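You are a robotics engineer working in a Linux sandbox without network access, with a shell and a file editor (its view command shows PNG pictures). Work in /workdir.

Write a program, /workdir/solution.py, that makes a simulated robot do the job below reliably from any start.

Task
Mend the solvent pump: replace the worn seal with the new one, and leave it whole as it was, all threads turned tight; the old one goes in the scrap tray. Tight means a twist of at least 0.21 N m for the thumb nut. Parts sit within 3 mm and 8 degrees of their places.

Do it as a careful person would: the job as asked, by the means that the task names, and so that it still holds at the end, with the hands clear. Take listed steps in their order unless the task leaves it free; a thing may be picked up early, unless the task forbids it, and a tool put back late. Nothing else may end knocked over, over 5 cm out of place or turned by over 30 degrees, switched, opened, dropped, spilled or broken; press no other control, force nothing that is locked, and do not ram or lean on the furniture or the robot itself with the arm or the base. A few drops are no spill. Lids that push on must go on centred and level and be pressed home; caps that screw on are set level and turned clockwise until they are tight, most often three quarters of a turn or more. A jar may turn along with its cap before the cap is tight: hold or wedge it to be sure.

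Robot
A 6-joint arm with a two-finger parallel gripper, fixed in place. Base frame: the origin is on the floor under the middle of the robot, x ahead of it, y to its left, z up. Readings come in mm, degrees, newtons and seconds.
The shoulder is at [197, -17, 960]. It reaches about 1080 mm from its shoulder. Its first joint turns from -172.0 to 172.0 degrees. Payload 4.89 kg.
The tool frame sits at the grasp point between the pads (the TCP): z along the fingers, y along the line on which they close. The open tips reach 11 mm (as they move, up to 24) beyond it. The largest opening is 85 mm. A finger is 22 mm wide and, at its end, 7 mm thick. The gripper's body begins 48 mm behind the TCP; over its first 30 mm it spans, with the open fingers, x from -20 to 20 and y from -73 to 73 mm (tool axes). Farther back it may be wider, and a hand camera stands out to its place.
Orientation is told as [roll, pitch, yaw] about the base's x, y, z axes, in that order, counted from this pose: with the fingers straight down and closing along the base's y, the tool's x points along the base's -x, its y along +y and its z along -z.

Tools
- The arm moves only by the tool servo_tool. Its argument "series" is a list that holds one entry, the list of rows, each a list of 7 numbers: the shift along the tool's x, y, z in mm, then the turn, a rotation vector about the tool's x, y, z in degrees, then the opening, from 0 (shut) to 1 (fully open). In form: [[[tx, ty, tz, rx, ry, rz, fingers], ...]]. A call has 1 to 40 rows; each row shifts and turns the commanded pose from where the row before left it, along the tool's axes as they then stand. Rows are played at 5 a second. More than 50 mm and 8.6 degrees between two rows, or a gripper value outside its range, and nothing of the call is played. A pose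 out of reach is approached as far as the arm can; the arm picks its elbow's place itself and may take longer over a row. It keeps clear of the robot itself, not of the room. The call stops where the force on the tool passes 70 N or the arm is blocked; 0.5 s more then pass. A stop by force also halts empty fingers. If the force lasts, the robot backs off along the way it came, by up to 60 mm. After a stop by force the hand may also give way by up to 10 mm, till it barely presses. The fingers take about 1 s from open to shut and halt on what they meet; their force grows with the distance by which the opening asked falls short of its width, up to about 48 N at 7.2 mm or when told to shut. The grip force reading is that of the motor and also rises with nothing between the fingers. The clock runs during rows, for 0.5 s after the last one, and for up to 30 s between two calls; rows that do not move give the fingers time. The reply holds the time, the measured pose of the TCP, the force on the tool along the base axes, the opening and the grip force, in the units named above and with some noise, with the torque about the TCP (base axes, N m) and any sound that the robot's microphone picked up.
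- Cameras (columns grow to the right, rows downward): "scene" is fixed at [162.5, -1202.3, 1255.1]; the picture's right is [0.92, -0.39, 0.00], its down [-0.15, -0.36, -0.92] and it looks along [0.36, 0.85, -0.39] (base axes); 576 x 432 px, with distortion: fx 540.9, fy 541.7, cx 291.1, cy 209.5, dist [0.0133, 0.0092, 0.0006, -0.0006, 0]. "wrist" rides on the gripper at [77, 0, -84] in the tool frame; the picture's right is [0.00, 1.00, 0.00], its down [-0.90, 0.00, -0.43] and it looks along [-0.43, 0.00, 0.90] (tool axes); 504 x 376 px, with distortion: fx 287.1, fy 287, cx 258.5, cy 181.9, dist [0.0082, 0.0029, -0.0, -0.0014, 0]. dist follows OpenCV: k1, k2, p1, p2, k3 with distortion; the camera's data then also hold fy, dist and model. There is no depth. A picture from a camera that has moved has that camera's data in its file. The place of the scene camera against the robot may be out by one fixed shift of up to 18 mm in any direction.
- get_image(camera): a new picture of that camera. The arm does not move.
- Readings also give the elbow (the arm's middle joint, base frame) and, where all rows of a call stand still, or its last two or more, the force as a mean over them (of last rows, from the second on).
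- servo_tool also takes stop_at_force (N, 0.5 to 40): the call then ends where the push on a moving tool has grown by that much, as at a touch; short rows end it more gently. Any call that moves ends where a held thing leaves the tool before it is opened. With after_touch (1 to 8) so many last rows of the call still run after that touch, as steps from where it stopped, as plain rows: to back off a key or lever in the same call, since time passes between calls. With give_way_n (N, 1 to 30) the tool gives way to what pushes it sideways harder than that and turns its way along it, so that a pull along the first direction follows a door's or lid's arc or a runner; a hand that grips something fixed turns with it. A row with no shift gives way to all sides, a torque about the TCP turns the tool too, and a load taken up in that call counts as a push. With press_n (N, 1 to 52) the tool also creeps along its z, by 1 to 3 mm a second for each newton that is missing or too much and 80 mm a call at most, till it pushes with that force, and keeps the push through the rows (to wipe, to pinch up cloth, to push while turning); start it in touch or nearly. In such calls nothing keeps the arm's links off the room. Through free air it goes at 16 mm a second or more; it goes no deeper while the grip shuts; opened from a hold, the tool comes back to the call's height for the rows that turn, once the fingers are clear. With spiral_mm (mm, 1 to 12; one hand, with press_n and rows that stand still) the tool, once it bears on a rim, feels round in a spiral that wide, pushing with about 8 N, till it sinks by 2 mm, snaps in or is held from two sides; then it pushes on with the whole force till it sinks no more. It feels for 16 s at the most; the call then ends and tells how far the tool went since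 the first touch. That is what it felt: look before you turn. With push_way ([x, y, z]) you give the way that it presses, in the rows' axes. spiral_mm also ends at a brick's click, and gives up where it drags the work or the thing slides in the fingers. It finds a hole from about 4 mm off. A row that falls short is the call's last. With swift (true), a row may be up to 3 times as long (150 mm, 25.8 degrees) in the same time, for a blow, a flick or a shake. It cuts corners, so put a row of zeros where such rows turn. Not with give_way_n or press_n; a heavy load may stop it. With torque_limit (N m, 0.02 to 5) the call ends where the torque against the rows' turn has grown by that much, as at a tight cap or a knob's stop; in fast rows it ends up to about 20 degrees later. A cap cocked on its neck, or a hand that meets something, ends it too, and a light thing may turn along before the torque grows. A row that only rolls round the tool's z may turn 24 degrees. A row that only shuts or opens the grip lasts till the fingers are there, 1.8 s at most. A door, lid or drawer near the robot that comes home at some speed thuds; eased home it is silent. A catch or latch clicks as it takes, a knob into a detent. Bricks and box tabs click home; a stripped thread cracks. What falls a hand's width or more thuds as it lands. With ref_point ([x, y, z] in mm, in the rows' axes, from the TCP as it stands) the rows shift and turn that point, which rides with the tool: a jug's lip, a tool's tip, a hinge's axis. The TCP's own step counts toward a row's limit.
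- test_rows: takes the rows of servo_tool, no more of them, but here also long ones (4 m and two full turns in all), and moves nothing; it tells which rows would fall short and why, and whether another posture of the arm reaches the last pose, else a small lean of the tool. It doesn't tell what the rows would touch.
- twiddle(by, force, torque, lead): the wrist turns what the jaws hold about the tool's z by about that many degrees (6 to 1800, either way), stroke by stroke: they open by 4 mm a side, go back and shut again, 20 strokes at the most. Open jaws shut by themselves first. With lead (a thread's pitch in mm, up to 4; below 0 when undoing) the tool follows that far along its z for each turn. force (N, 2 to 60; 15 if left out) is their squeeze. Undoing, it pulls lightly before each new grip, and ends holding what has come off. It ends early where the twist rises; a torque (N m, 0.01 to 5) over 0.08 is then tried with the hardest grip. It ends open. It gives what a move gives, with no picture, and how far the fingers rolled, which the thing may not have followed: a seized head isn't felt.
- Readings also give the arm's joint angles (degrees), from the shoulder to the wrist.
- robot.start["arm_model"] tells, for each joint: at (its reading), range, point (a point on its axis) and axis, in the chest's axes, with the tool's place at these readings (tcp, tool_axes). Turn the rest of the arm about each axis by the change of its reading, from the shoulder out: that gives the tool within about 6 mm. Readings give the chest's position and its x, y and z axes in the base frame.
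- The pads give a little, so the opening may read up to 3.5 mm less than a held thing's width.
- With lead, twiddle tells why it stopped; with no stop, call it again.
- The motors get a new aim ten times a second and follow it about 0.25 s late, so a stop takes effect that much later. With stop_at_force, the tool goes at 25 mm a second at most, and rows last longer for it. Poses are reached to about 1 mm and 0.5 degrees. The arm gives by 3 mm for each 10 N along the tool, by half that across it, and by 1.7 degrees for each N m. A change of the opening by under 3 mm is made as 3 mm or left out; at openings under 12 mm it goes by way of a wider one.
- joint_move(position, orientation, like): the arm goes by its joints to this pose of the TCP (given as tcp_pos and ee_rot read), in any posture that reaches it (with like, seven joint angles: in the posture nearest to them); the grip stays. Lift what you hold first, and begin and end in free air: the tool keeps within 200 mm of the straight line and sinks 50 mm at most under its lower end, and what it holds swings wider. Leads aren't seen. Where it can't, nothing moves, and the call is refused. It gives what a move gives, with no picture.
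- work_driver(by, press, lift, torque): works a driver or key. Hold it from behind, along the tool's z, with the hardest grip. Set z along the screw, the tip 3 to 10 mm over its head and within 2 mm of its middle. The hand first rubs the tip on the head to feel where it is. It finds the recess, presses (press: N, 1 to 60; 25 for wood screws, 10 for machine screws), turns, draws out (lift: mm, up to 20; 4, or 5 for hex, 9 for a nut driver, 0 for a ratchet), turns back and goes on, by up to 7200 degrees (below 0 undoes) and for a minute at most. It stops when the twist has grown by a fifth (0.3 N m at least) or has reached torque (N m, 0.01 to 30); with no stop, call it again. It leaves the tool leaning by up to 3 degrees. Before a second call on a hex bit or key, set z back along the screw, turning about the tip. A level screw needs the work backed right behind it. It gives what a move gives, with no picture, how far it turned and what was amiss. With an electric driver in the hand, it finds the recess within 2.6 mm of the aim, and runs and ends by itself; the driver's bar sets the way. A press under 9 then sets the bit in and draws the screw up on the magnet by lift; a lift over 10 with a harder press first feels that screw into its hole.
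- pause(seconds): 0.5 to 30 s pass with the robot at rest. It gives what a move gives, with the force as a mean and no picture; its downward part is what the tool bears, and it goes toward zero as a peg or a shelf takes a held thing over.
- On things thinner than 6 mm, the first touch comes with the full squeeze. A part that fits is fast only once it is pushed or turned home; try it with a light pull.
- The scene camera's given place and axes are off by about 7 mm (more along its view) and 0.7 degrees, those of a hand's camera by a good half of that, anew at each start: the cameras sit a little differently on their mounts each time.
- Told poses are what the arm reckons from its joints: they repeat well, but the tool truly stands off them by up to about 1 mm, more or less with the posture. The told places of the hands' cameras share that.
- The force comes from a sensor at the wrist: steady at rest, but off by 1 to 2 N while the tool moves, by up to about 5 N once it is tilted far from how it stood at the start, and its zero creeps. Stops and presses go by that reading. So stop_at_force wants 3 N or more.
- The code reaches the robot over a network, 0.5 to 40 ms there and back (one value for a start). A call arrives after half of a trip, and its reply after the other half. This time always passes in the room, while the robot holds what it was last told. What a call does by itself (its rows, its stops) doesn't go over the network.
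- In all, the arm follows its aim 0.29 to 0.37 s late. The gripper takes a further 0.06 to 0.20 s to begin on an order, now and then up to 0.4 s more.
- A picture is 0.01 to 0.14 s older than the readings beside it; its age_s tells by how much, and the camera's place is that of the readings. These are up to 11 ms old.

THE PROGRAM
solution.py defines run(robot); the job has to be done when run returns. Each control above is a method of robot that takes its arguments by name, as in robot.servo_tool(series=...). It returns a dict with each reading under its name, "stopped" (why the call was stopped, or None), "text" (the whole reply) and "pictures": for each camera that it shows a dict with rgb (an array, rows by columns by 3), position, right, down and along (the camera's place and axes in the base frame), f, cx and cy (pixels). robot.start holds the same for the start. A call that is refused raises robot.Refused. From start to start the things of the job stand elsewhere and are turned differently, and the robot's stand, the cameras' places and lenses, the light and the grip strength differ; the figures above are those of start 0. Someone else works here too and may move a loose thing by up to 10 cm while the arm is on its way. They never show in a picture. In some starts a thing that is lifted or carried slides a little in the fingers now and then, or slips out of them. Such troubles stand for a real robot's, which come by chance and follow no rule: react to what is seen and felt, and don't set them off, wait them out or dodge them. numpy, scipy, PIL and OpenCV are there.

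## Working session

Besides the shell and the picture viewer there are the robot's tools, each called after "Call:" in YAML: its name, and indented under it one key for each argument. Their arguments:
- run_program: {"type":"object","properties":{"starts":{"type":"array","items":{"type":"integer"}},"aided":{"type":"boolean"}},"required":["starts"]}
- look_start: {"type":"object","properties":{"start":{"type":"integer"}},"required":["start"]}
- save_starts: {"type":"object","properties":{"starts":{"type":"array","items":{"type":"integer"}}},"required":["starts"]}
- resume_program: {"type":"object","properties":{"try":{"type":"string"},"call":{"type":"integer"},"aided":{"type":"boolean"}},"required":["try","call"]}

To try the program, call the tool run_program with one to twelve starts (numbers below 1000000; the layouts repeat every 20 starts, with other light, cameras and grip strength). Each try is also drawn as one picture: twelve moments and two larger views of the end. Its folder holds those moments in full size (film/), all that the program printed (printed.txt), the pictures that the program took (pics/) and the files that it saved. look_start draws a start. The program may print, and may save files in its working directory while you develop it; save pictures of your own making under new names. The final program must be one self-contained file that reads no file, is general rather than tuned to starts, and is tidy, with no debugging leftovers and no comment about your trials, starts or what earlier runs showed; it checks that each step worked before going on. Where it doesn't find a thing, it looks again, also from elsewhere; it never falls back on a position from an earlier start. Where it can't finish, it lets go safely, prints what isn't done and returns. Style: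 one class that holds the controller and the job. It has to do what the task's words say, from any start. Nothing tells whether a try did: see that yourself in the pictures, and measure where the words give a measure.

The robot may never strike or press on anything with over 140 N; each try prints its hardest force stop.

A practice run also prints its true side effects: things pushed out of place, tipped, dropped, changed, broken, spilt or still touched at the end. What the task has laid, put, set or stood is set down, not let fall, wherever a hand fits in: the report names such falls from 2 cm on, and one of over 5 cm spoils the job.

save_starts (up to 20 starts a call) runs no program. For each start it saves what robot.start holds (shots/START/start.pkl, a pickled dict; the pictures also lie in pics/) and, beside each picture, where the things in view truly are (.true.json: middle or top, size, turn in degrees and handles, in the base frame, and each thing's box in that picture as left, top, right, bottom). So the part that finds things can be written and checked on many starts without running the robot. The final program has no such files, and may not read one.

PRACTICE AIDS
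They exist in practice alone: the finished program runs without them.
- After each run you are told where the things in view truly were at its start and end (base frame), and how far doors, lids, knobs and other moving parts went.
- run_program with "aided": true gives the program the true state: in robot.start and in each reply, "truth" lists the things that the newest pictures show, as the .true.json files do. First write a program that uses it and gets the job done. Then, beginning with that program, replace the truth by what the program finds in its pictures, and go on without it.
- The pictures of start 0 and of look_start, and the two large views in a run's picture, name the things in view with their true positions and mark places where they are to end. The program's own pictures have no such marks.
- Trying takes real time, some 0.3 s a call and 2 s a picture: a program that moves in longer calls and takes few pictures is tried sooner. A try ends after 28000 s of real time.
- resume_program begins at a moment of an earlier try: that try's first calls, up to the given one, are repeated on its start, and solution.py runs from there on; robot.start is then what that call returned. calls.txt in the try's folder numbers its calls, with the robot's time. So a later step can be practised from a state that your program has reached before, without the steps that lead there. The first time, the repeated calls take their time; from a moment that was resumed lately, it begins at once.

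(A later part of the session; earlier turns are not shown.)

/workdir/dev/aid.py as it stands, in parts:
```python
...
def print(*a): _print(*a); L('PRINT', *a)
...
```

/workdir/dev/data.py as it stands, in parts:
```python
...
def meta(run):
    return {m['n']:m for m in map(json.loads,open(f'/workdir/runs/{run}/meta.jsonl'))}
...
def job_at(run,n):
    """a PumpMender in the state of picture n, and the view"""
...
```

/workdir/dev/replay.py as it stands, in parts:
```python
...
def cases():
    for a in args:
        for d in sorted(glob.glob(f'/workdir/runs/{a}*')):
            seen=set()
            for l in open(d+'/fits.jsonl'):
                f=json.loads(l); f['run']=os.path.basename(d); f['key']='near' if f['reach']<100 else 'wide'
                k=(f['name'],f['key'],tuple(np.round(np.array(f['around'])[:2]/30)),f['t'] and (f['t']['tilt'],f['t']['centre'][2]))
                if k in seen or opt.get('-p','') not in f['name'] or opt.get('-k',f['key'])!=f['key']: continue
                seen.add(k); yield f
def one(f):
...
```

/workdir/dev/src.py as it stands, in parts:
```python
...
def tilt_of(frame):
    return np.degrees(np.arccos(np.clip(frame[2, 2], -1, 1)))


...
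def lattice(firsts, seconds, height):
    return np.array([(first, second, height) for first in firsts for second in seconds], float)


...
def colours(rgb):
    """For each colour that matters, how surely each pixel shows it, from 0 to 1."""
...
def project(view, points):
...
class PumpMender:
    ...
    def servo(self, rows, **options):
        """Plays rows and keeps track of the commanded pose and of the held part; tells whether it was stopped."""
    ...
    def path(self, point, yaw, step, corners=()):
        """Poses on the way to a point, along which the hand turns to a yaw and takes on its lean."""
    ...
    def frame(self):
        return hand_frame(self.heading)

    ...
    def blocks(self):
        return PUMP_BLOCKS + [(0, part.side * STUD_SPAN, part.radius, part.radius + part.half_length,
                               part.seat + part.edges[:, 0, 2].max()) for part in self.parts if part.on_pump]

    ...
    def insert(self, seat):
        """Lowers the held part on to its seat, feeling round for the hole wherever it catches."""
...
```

View /tmp/a.png

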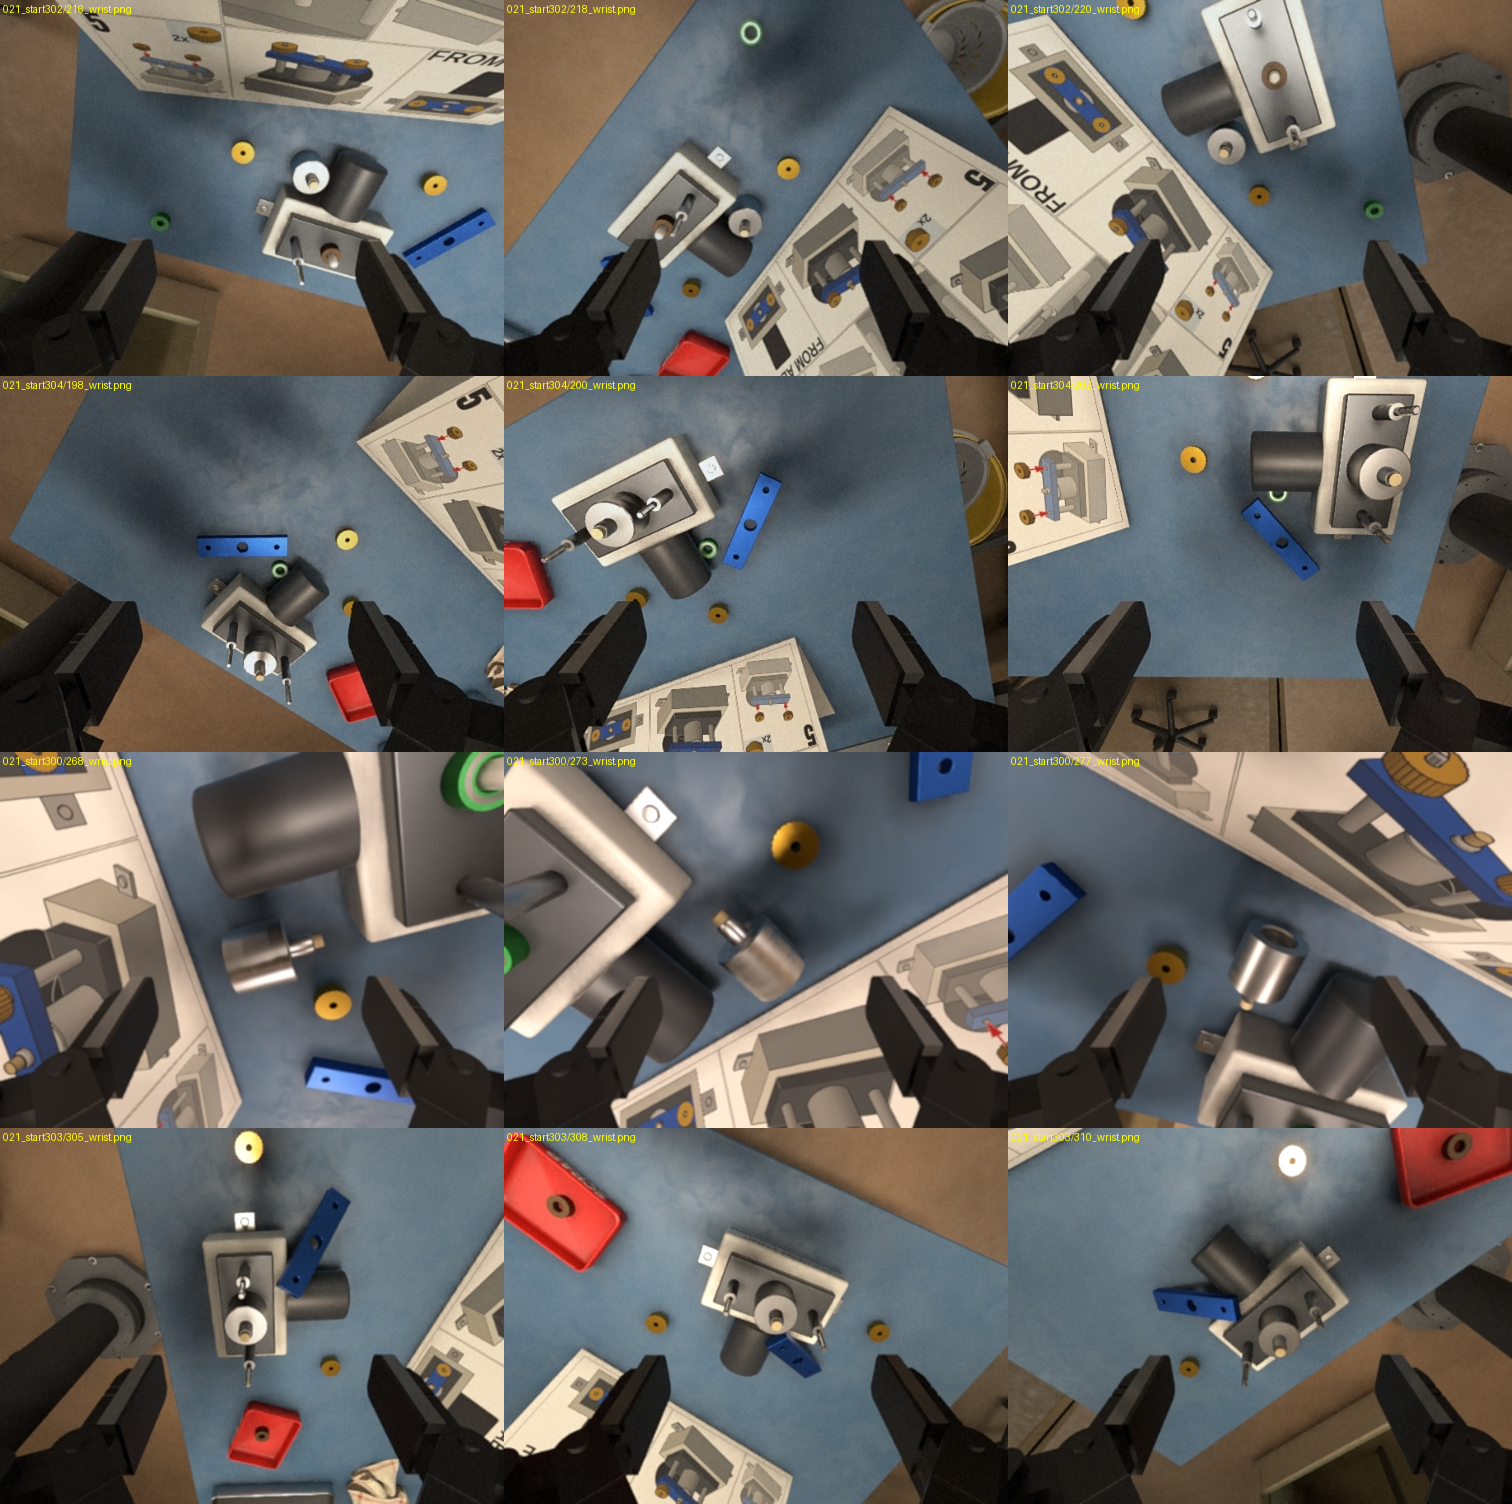

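```bash
cd /workdir; cat > dev/droptab.py <<'E'
import glob,re,json,sys,numpy as np
rows=[]
for d in sorted(sum((glob.glob(f'/workdir/runs/{p}_*') for p in sys.argv[1:]),[])):
    try: lines=open(d+'/log.txt').read().splitlines(); M={m['n']:m for m in map(json.loads,open(d+'/meta.jsonl'))}
    except Exception: continue
    last=None; step=''
    for i,l in enumerate(lines):
        if l.startswith('====='): step=l[6:]
        m=re.match(r'#(\d+) servo.*? t [\d.]+ (\[.*?\]) (\[.*?\])',l)
        if m: last=(int(m[1]),json.loads(m[2]),json.loads(m[3]))
        real=re.match(r'PRINT Setback: the (.*) slipped',l); toss=re.match(r'TOSS (.*) \[',l)
        if not(real or toss): continue
        name=(real or toss)[1]
        prev=[M[n] for n in M if n<last[0]][-1]; nxt=[M[n] for n in M if n>last[0]][:6]
        if not nxt: continue
        o=np.array(nxt[0]['origin']); h=np.radians(nxt[0]['heading']); R=np.array([[np.cos(h),-np.sin(h),0],[np.sin(h),np.cos(h),0],[0,0,1]])
        loc=lambda p:((np.array(p)-o)@R).round().astype(int).tolist()
        T=[]
        for k in nxt[::-1]:
            c=[t for t in k['truth'] if t['name'] in name]
            if 'nut' in name:
                old=[t['centre'] for n in [n for n in M if n<last[0]][-12:] for t in M[n]['truth'] if t['name'] in name]
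                c=[t for t in c if not any(np.linalg.norm(np.subtract(t['centre'],x))<3 for x in old)] or ([] if len(c)<2 else [])
            if c: T=c; break
        lean=max(abs(last[2][0]),abs(last[2][1]))
        p=loc(last[1]); e=loc(T[0]['centre']) if T else None
        rows.append((name.split()[-1],step.split()[0],p,e,T[0]['tilt'] if T else None,'REAL' if real else '',d.split('/')[-1][1:].replace('start',''),round(lean)))
for r in sorted(rows,key=lambda r:(r[0],-r[2][2])):
    dist=r[3] and int(np.hypot(r[3][0]-r[2][0],r[3][1]-r[2][1]))
    print(r[0],r[1][:4],r[2],'->',('FLOOR' if r[3] and r[3][2]<-50 else r[3]),'t',r[4],'d',dist,r[5],r[6],f'L{r[7]}' if r[7]>3 else '')
E
python3 dev/droptab.py 013 015 016 017 018 019 020 021 2>&1 | head -150
```

```text
bar put_ [55, 169, 200] -> [40, 110, 5] t 180 d 60  16_65 L45
bar take [129, 230, 195] -> [118, 218, 6] t 180 d 16  19_215 
bar take [199, 69, 194] -> [153, 59, 7] t 0 d 47  19_212 
bar put_ [1, 60, 175] -> [15, 130, 15] t 8 d 71  21_300 
bar put_ [16, -3, 175] -> [76, 65, 35] t 152 d 90  21_303 
bar take [6, 47, 175] -> [144, 79, 6] t 0 d 141  21_306 
bar put_ [0, 1, 170] -> [158, -59, 6] t 180 d 169  21_303 
bar put_ [1, 1, 170] -> [100, -69, 29] t 22 d 121  21_303 
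bar put_ [46, 38, 170] -> [71, 92, 6] t 0 d 59  21_309 
bar take [0, 0, 164] -> [160, 170, 6] t 0 d 233 REAL 18_112 
bar put_ [62, 49, 160] -> [55, 107, 6] t 0 d 58  21_300 
bar take [0, 1, 159] -> [40, 230, 6] t 0 d 232 REAL 19_218 
bar put_ [130, 248, 157] -> [132, 248, 6] t 0 d 2  19_215 
bar put_ [130, 214, 138] -> [132, 248, 6] t 0 d 34  19_215 
bar put_ [29, -112, 129] -> [32, -129, 5] t 0 d 17 REAL 20_142 
bar put_ [39, 160, 127] -> [42, 135, 8] t 8 d 25 REAL 18_119 
bar take [50, 229, 124] -> [50, 230, 7] t 0 d 1  19_209 
bar take [199, 69, 124] -> [207, 69, 7] t 0 d 8  19_212 
bar put_ [-59, 190, 122] -> [0, 1, 105] t 0 d 197 REAL 13_18 
bar put_ [131, 220, 104] -> [131, 214, 6] t 180 d 6 REAL 19_215 
bar take [103, 98, 95] -> [78, 100, 6] t 0 d 25  21_304 
bar put_ [100, -70, 90] -> [100, -70, 29] t 22 d 0  21_303 
bar put_ [89, 176, 84] -> [99, 200, 7] t 0 d 26 REAL 20_155 
bar put_ [83, 129, 76] -> [56, 106, 6] t 0 d 35  21_300 
bar take [130, 230, 75] -> [132, 228, 6] t 180 d 2  19_215 
bar put_ [130, 149, 58] -> [149, 171, 6] t 0 d 29 REAL 20_152 
bar take [29, 270, 57] -> [59, 231, 6] t 180 d 49  21_306 
bar take [39, 290, 56] -> [58, 255, 6] t 0 d 39  21_306 
head take [22, 204, 196] -> [14, 150, 22] t 90 d 54 REAL 19_202 
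head put_ [2, 70, 196] -> FLOOR t 90 d 795  19_212 
head put_ [3, -47, 195] -> [43, -221, 31] t 0 d 178  19_200 
head take [0, 0, 195] -> [160, 171, 31] t 0 d 234  19_218 
head take [70, -140, 194] -> FLOOR t 90 d 530  19_203 
head take [0, 1, 194] -> [31, 169, 31] t 0 d 170  19_204 
head take [170, 269, 194] -> [159, 209, 23] t 90 d 61  19_209 
head put_ [40, 249, 175] -> [82, 236, 23] t 90 d 43  19_212 
head put_ [71, -122, 174] -> [91, -131, 30] t 0 d 21  16_65 L35
head take [42, -78, 159] -> [87, -178, 22] t 90 d 109  21_300 
head take [8, 160, 157] -> [27, 126, 22] t 127 d 38  19_202 
head put_ [0, 0, 137] -> [-11, -2, 101] t 23 d 11  19_205 
head put_ [116, 96, 110] -> [153, 137, 31] t 0 d 55  21_310 
head put_ [78, 24, 110] -> [100, 57, 31] t 0 d 39  21_310 
head take [50, 110, 100] -> [76, 55, 31] t 0 d 60  21_302 
head put_ [43, -221, 99] -> [43, -221, 31] t 0 d 0  19_200 
head put_ [31, -171, 98] -> [31, -171, 30] t 0 d 0  19_207 
head take [40, 160, 70] -> [25, 119, 31] t 0 d 43  21_305 
head take [31, -171, 67] -> [29, -170, 30] t 0 d 2  19_207 
head take [9, 200, 65] -> [22, 203, 31] t 0 d 13  19_202 
nut take [-1, -47, 196] -> [1, -46, 126] t 0 d 2 REAL 17_104 
nut take [78, -43, 196] -> [80, -61, 7] t 180 d 18 REAL 17_104 
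nut put_ [53, -78, 196] -> [64, -103, 7] t 0 d 27  19_200 
nut put_ [38, -40, 196] -> [132, -65, 7] t 180 d 97  19_200 
nut take [9, 160, 196] -> [9, 159, 7] t 0 d 1 REAL 19_203 
nut take [129, 84, 196] -> [82, 71, 7] t 0 d 48  19_204 
nut take [18, 72, 196] -> FLOOR t 0 d 159  19_206 
nut take [0, -47, 196] -> FLOOR t 90 d 1257 REAL 19_211 
nut put_ [10, 190, 196] -> None t None d None  19_215 
nut take [70, 150, 196] -> [40, 106, 7] t 0 d 53  19_218 
nut put_ [0, 46, 196] -> [29, 94, 7] t 0 d 56  19_218 
nut put_ [120, 90, 195] -> [89, 314, 7] t 180 d 226 REAL 17_108 
nut take [9, 160, 195] -> None t None d None REAL 19_203 
nut put_ [119, 91, 195] -> None t None d None REAL 19_218 
nut put_ [111, 110, 177] -> None t None d None  19_207 
nut put_ [16, -48, 175] -> [62, -102, 14] t 90 d 70  21_309 
nut put_ [16, -47, 175] -> [114, -123, 7] t 180 d 124  21_309 
nut put_ [120, 90, 165] -> None t None d None REAL 18_119 
nut take [1, -48, 164] -> [120, -90, 7] t 0 d 126 REAL 17_110 
nut take [50, -83, 126] -> [107, -78, 7] t 180 d 57  21_307 
nut take [82, 71, 120] -> None t None d None  19_204 
nut put_ [19, 123, 114] -> [26, 150, 8] t 0 d 27 REAL 20_155 
nut put_ [76, -44, 114] -> [67, -82, 14] t 90 d 39 REAL 21_309 
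nut take [13, -109, 106] -> [-2, -320, 7] t 180 d 211  21_302 
nut put_ [110, 110, 102] -> None t None d None  19_207 
nut take [91, -39, 100] -> [216, -242, 7] t 180 d 238  21_308 
nut take [19, -107, 97] -> FLOOR t 93 d 1318 REAL 21_311 
nut take [105, -85, 71] -> [67, -135, 7] t 180 d 62  21_307 
nut take [76, -104, 70] -> [66, -105, 7] t 0 d 10  21_303 
nut take [146, 135, 64] -> [60, 49, 7] t 0 d 121  21_307 
nut take [207, -238, 63] -> None t None d None  21_308 L28
nut put_ [2, -217, 62] -> [-22, -207, 7] t 180 d 26  21_300 
nut take [-9, -321, 62] -> [-19, -314, 7] t 0 d 12  21_302 L30
nut take [136, 84, 58] -> [99, 76, 7] t 0 d 37  21_304 
nut take [61, 155, 58] -> [43, 125, 7] t 0 d 34  21_306 
nut take [120, 90, 54] -> [67, 78, 8] t 180 d 54  19_212 
nut take [119, 91, 53] -> [119, 91, 7] t 0 d 0  19_218 
nut put_ [112, 93, 45] -> [91, 77, 7] t 180 d 26 REAL 21_309 
seal put_ [208, 308, 196] -> [207, 298, 10] t 90 d 10  19_205 
seal put_ [51, 90, 195] -> [0, -1, 66] t 0 d 104 REAL 13_17 
seal put_ [-24, 198, 195] -> [-23, 197, 6] t 0 d 1  19_200 
seal scra [0, 0, 195] -> [60, -193, 5] t 0 d 202  19_207 
seal scra [38, -44, 195] -> [60, -193, 5] t 0 d 150  19_207 
seal put_ [-1, 0, 195] -> [-66, -34, 7] t 180 d 73  19_212 
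seal scra [0, 0, 195] -> [86, -153, 10] t 0 d 175  19_215 
seal scra [12, 112, 194] -> None t None d None  16_60 L45
seal put_ [18, -138, 193] -> [-23, -371, 5] t 180 d 236  19_205 
seal put_ [17, -122, 185] -> [-129, -170, 10] t 90 d 153  16_65 L45
seal scra [57, -119, 171] -> [15, -223, 10] t 90 d 112  16_65 L35
seal put_ [208, 299, 158] -> [238, 299, 10] t 90 d 30  19_205 
seal put_ [73, 98, 157] -> [77, 95, 6] t 0 d 5  19_204 
seal put_ [0, 0, 106] -> [-1, 0, 66] t 0 d 1 REAL 21_300 
seal put_ [71, 24, 100] -> [77, 53, 6] t 0 d 29  21_303 
seal put_ [76, 110, 75] -> [83, 155, 6] t 0 d 45  21_310 
seal scra [59, -141, 66] -> None t None d None  21_306 
seal scra [11, -125, 65] -> None t None d None  21_306 
seal scra [73, -203, 64] -> [65, -190, 6] t 180 d 15  21_301 
seal put_ [8, -156, 64] -> [29, -128, 6] t 0 d 35  21_305 
seal put_ [140, 144, 63] -> [174, 180, 6] t 0 d 49  21_305 
seal put_ [172, 226, 62] -> [176, 213, 11] t 90 d 13  21_305 L7
seal put_ [31, -165, 62] -> [68, -184, 6] t 0 d 41  21_305 L23
seal scra [119, -245, 55] -> [118, -244, 9] t 0 d 1  19_205 
seal put_ [16, 130, 55] -> [-6, 169, 6] t 0 d 44  21_300 
seal put_ [155, 196, 55] -> [172, 233, 6] t 0 d 40  21_305 
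```

```bash
cd /workdir; time python3 dev/replay.py 021 -p head 2>&1 | cut -c1-120
```

```text
ok  21.300:114 ump head wide z22  t90  18s | R s0.79 m0.73 e2   t90  | f s0.88 m0.74 e2   t90 
ok  21.300:121 ump head near z22  t90  7s | R s0.89 m0.61 e2   t90  | f s0.89 m0.62 e2   t90 
ok  21.300:219 ump head wide z22  t90  20s | R s0.72 m0.57 e2   t90  | f s0.93 m0.53 e6   t100
BAD 21.300:226 ump head near z22  t90  18s | R s0.84 m0.52 e23  t90  | R s0.84 m0.51 e23  t90 
BAD 21.300:248 ump head wide z21  t90  15s | 
BAD 21.300:254 ump head wide z21  t90  16s | 
BAD 21.300:260 ump head wide z21  t90  20s | 
BAD 21.300:266 ump head wide z21  t90  13s | 
BAD 21.300:272 ump head wide z21  t90  13s | 
neg 21.300:278 ump head wide  9s | 
ok  21.300:425 ump head near z21  t90  9s | R s0.84 m0.55 e2   t90  | f s0.86 m0.62 e2   t89 
ok  21.300:450 ump head wide z21  t90  15s | f s0.79 m0.65 e2   t88  | R s0.79 m0.56 e2   t90 
ok  21.300:485 ump head wide z22  t90  15s | R s0.81 m0.65 e2   t90  | f s0.89 m0.61 e2   t90 
ok  21.300:492 ump head near z22  t90  9s | f s0.88 m0.64 e1   t89  | R s0.88 m0.56 e1   t90 
ok  21.300:522 ump head wide z31  t0   15s | f s1.03 m0.84 e2   t0   | R s0.78 m0.84 e1   t0  
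ok  21.300:529 ump head near z31  t0   9s | R s0.84 m0.71 e1   t0   | R s0.84 m0.71 e1   t0  
BAD 21.302:179 ump head wide z31  t0   12s | 
BAD 21.302:185 ump head wide z31  t0   13s | 
BAD 21.302:191 ump head wide z31  t0   12s | 
BAD 21.302:197 ump head wide z31  t0   15s | 
BAD 21.302:203 ump head wide z31  t0   10s | 
neg 21.302:209 ump head wide  12s | 
ok  21.305:114 ump head wide z31  t0   18s | R s0.67 m0.86 e1   t0   | f s0.82 m0.86 e1   t0  
ok  21.305:121 ump head near z31  t0   14s | R s0.78 m0.69 e1   t0   | R s0.77 m0.68 e1   t0  
ok  21.310:184 ump head wide z31  t0   19s | R s0.74 m0.90 e1   t0   | f s0.74 m0.91 e1   t0  
ok  21.310:191 ump head near z31  t0   9s | R s0.74 m0.82 e1   t0   | f s0.74 m0.81 e1   t0  
ok  21.310:212 ump head wide z31  t0   19s | R s0.56 m0.89 e0   t0   | f s0.80 m0.87 e1   t0  
ok  21.310:219 ump head near z31  t0   17s | R s0.69 m0.66 e1   t0   | R s0.69 m0.66 e1   t0  
real	3m18.433s
user	6m26.008s
sys	0m3.649s
```

```bash
cd /workdir; cat > /tmp/t20.py <<'E'
import sys; sys.path.insert(0,'/workdir/dev')
from data import *; import src; from src import *
out=[]
for r,ns in (('021_start302',(179,181,183)),('021_start300',(248,250,252)),('021_start300',(226,230,234))):
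    row=[];row2=[]
    for n in ns:
        m,v,M=job_at(r,n)
        for p in m.parts: p.on_pump=False
        c=v.colours['not bench'].copy(); sh=np.ones_like(c)
        for u, vv, half_u, half_v, top in m.blocks():
            corners = np.vstack([lattice((u - half_u - 1, u + half_u + 1), (vv - half_v - 1, vv + half_v + 1), height) for height in (0, top)])
            cv2.fillConvexPoly(sh, cv2.convexHull(project(v, m.origin + corners @ m.frame().T).astype(np.int32)), 0.3)
        row.append(np.hstack([v.rgb[:260,90:430],np.dstack([c*sh*255]*3)[:260,90:430]]))
    out.append(np.hstack(row))
Image.fromarray(np.vstack(out).astype(np.uint8)).save('/tmp/a.png')
E
python3 /tmp/t20.py
```

```text
(no output)
```

View /tmp/a.png

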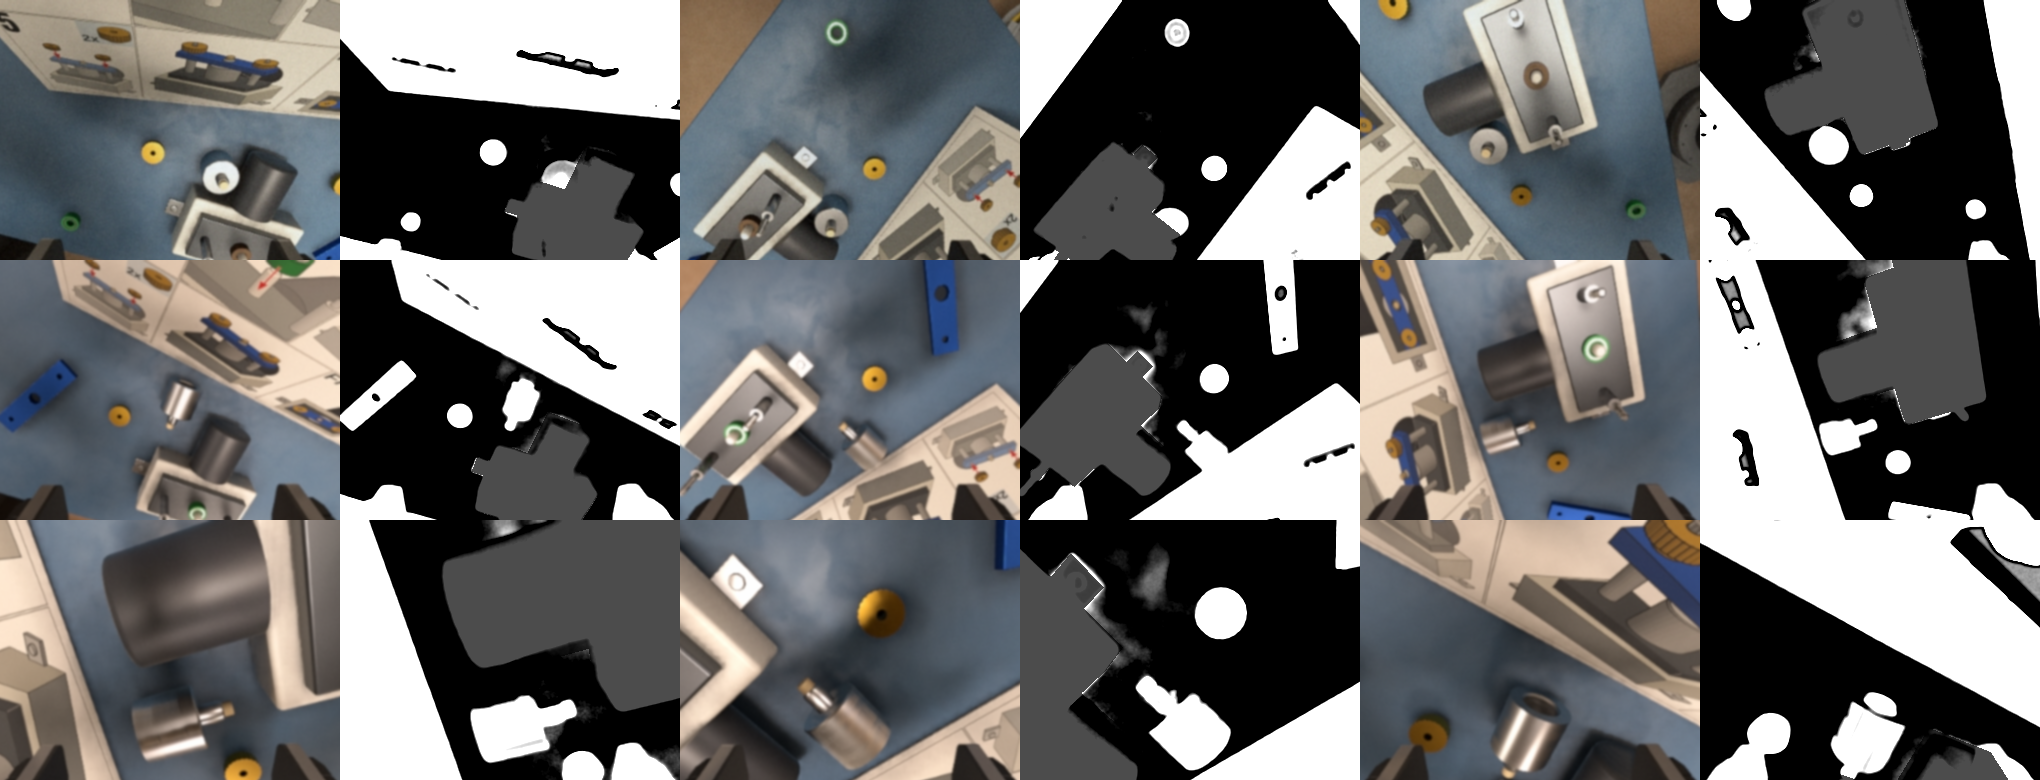

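```bash
cd /workdir; cat > /tmp/t21.py <<'E'
import sys; sys.path.insert(0,'/workdir/dev')
sys.argv=['x','021']
from replay import *
import replay
lm,lp=src.likely_middles,src.likely_pose
cur={}
def lm2(v,p,pts):
    r=lm(v,p,pts); print('  middles',[(x-cur['t']).round().tolist() for x in r]); return r
def lp2(v,p,m,f,rest):
    r=lp(v,p,m,f,rest)
    if np.linalg.norm(m-cur['t'])<45: print('    tilt',round(tilt_of(f)),rest,'like',round(r[0],2),(r[1]-cur['t']).round().tolist(),round(tilt_of(r[2])),r[2][:,2].round(2))
    return r
src.likely_middles,src.likely_pose=lm2,lp2
for f in cases():
    if (f['run'][-3:],f['pics'][0]) in (('300',248),('300',226),('302',179),('302',185)):
        cur['t']=np.array(f['t']['centre']); print(f['run'],f['pics'],f['t']); print(one(f))
E
python3 /tmp/t21.py | cut -c1-170
```

```text
021_start300 [226, 230, 234] {'name': 'pump head', 'centre': [614.0, -323.0, 762.0], 'size': [44.0, 44.0, 62.0], 'yaw': 91.0, 'tilt': 90, 'foot_top_z': [734.0, 791.0]}
  middles [[12.0, 1.0, 4.0], [42.0, -39.0, 64.0], [-3.0, -34.0, 64.0]]
    tilt 0 True like 0.72 [14.0, -0.0, -2.0] 0 [0. 0. 1.]
    tilt 0 False like 0.79 [13.0, -1.0, 3.0] 20 [-0.2   0.27  0.94]
    tilt 90 True like 0.84 [12.0, 2.0, -0.0] 90 [-0.98 -0.19  0.  ]
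    tilt 90 False like 0.89 [11.0, 2.0, 5.0] 94 [-0.98 -0.17 -0.06]
    tilt 127 True like 0.8 [13.0, 2.0, 7.0] 127 [-0.79 -0.08 -0.6 ]
    tilt 127 False like 0.89 [13.0, 2.0, 8.0] 115 [-0.9   0.08 -0.42]
    tilt 0 True like 0.72 [14.0, -1.0, -2.0] 0 [0. 0. 1.]
    tilt 90 True like 0.84 [12.0, 2.0, -0.0] 90 [-0.98 -0.19  0.  ]
    tilt 127 True like 0.79 [13.0, 2.0, 7.0] 127 [-0.79 -0.08 -0.6 ]
BAD 21.300:226 ump head near z22  t90  13s | R s0.84 m0.52 e23  t90  | R s0.84 m0.51 e23  t90 
021_start300 [248, 250, 252] {'name': 'pump head', 'centre': [629.0, -326.0, 761.0], 'size': [44.0, 44.0, 62.0], 'yaw': 91.0, 'tilt': 90, 'foot_top_z': [734.0, 788.0]}
  middles [[-38.0, 163.0, -15.0], [-43.0, 68.0, 5.0], [-88.0, 193.0, -15.0]]
BAD 21.300:248 ump head wide z21  t90  11s | 
021_start302 [179, 181, 183] {'name': 'pump head', 'centre': [592.0, -396.0, 771.0], 'size': [44.0, 44.0, 62.0], 'yaw': -80.0, 'tilt': 0, 'foot_top_z': [740.0, 802.0]}
  middles [[-6.0, 86.0, -5.0], [29.0, -159.0, -5.0], [44.0, 206.0, -15.0]]
BAD 21.302:179 ump head wide z31  t0   10s | 
021_start302 [185, 187, 189] {'name': 'pump head', 'centre': [592.0, -396.0, 771.0], 'size': [44.0, 44.0, 62.0], 'yaw': -80.0, 'tilt': 0, 'foot_top_z': [740.0, 802.0]}
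  middles [[-12.0, -249.0, -20.0], [-57.0, -219.0, -15.0], [128.0, -164.0, -15.0]]
BAD 21.302:185 ump head wide z31  t0   10s | 
```

```bash
cd /workdir; cat > /tmp/t22.py <<'E'
import sys; sys.path.insert(0,'/workdir/dev')
sys.argv=['x','014','016','019','021','-p','head']
from replay import *
tiles=[]
for f in cases():
    t=f['t']
    if not t or t['centre'][2]<700 or np.linalg.norm(np.subtract(t['centre'],f['around'])[:2])>f['reach']*1.2 or f['key']=='near': continue
    J=[job_at(f['run'],n) for n in f['pics']]
    row=[]
    for m,v,M in J:
        c=project(v,np.array(t['centre'])).round().astype(int)
        im=np.hstack([cv2.getRectSubPix(x.astype(np.float32),(80,80),tuple(map(float,c))) for x in (v.rgb,np.dstack([v.colours['warm']*255,v.colours['brass']*255,v.colours['not bench']*120]))])
        row.append(im)
    tiles.append(np.hstack(row))
print(len(tiles))
tiles=tiles[:36]
while len(tiles)%3: tiles.append(tiles[0]*0)
Image.fromarray(np.vstack([np.hstack(tiles[i:i+3]) for i in range(0,len(tiles),3)]).astype(np.uint8)).save('/tmp/a.png')
E
python3 /tmp/t22.py 2>&1 | tail -3; ls runs/014_*/fits.jsonl runs/016_*/fits.jsonl 2>/dev/null | wc -l
```

```text
    for l in open(d+'/fits.jsonl'):
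             ~~~~^^^^^^^^^^^^^^^^^
FileNotFoundError: [Errno 2] No such file or directory: '/workdir/runs/014_start40/fits.jsonl'
2
```

```bash
cd /workdir; ls runs/*/fits.jsonl | cut -d/ -f2 | cut -c1-3 | uniq -c; sed -i "s/'014','016','019','021'/'016','017','018','019','020','021'/" /tmp/t22.py; sed -i "s#glob.glob(f'/workdir/runs/{a}\*')):#glob.glob(f'/workdir/runs/{a}*')):\n            if not os.path.exists(d+'/fits.jsonl'): continue#" dev/replay.py; python3 /tmp/t22.py 2>&1 | tail -3
```

```text
      4 015
      2 016
     12 017
     12 018
     12 019
     10 020
     12 021
41
```

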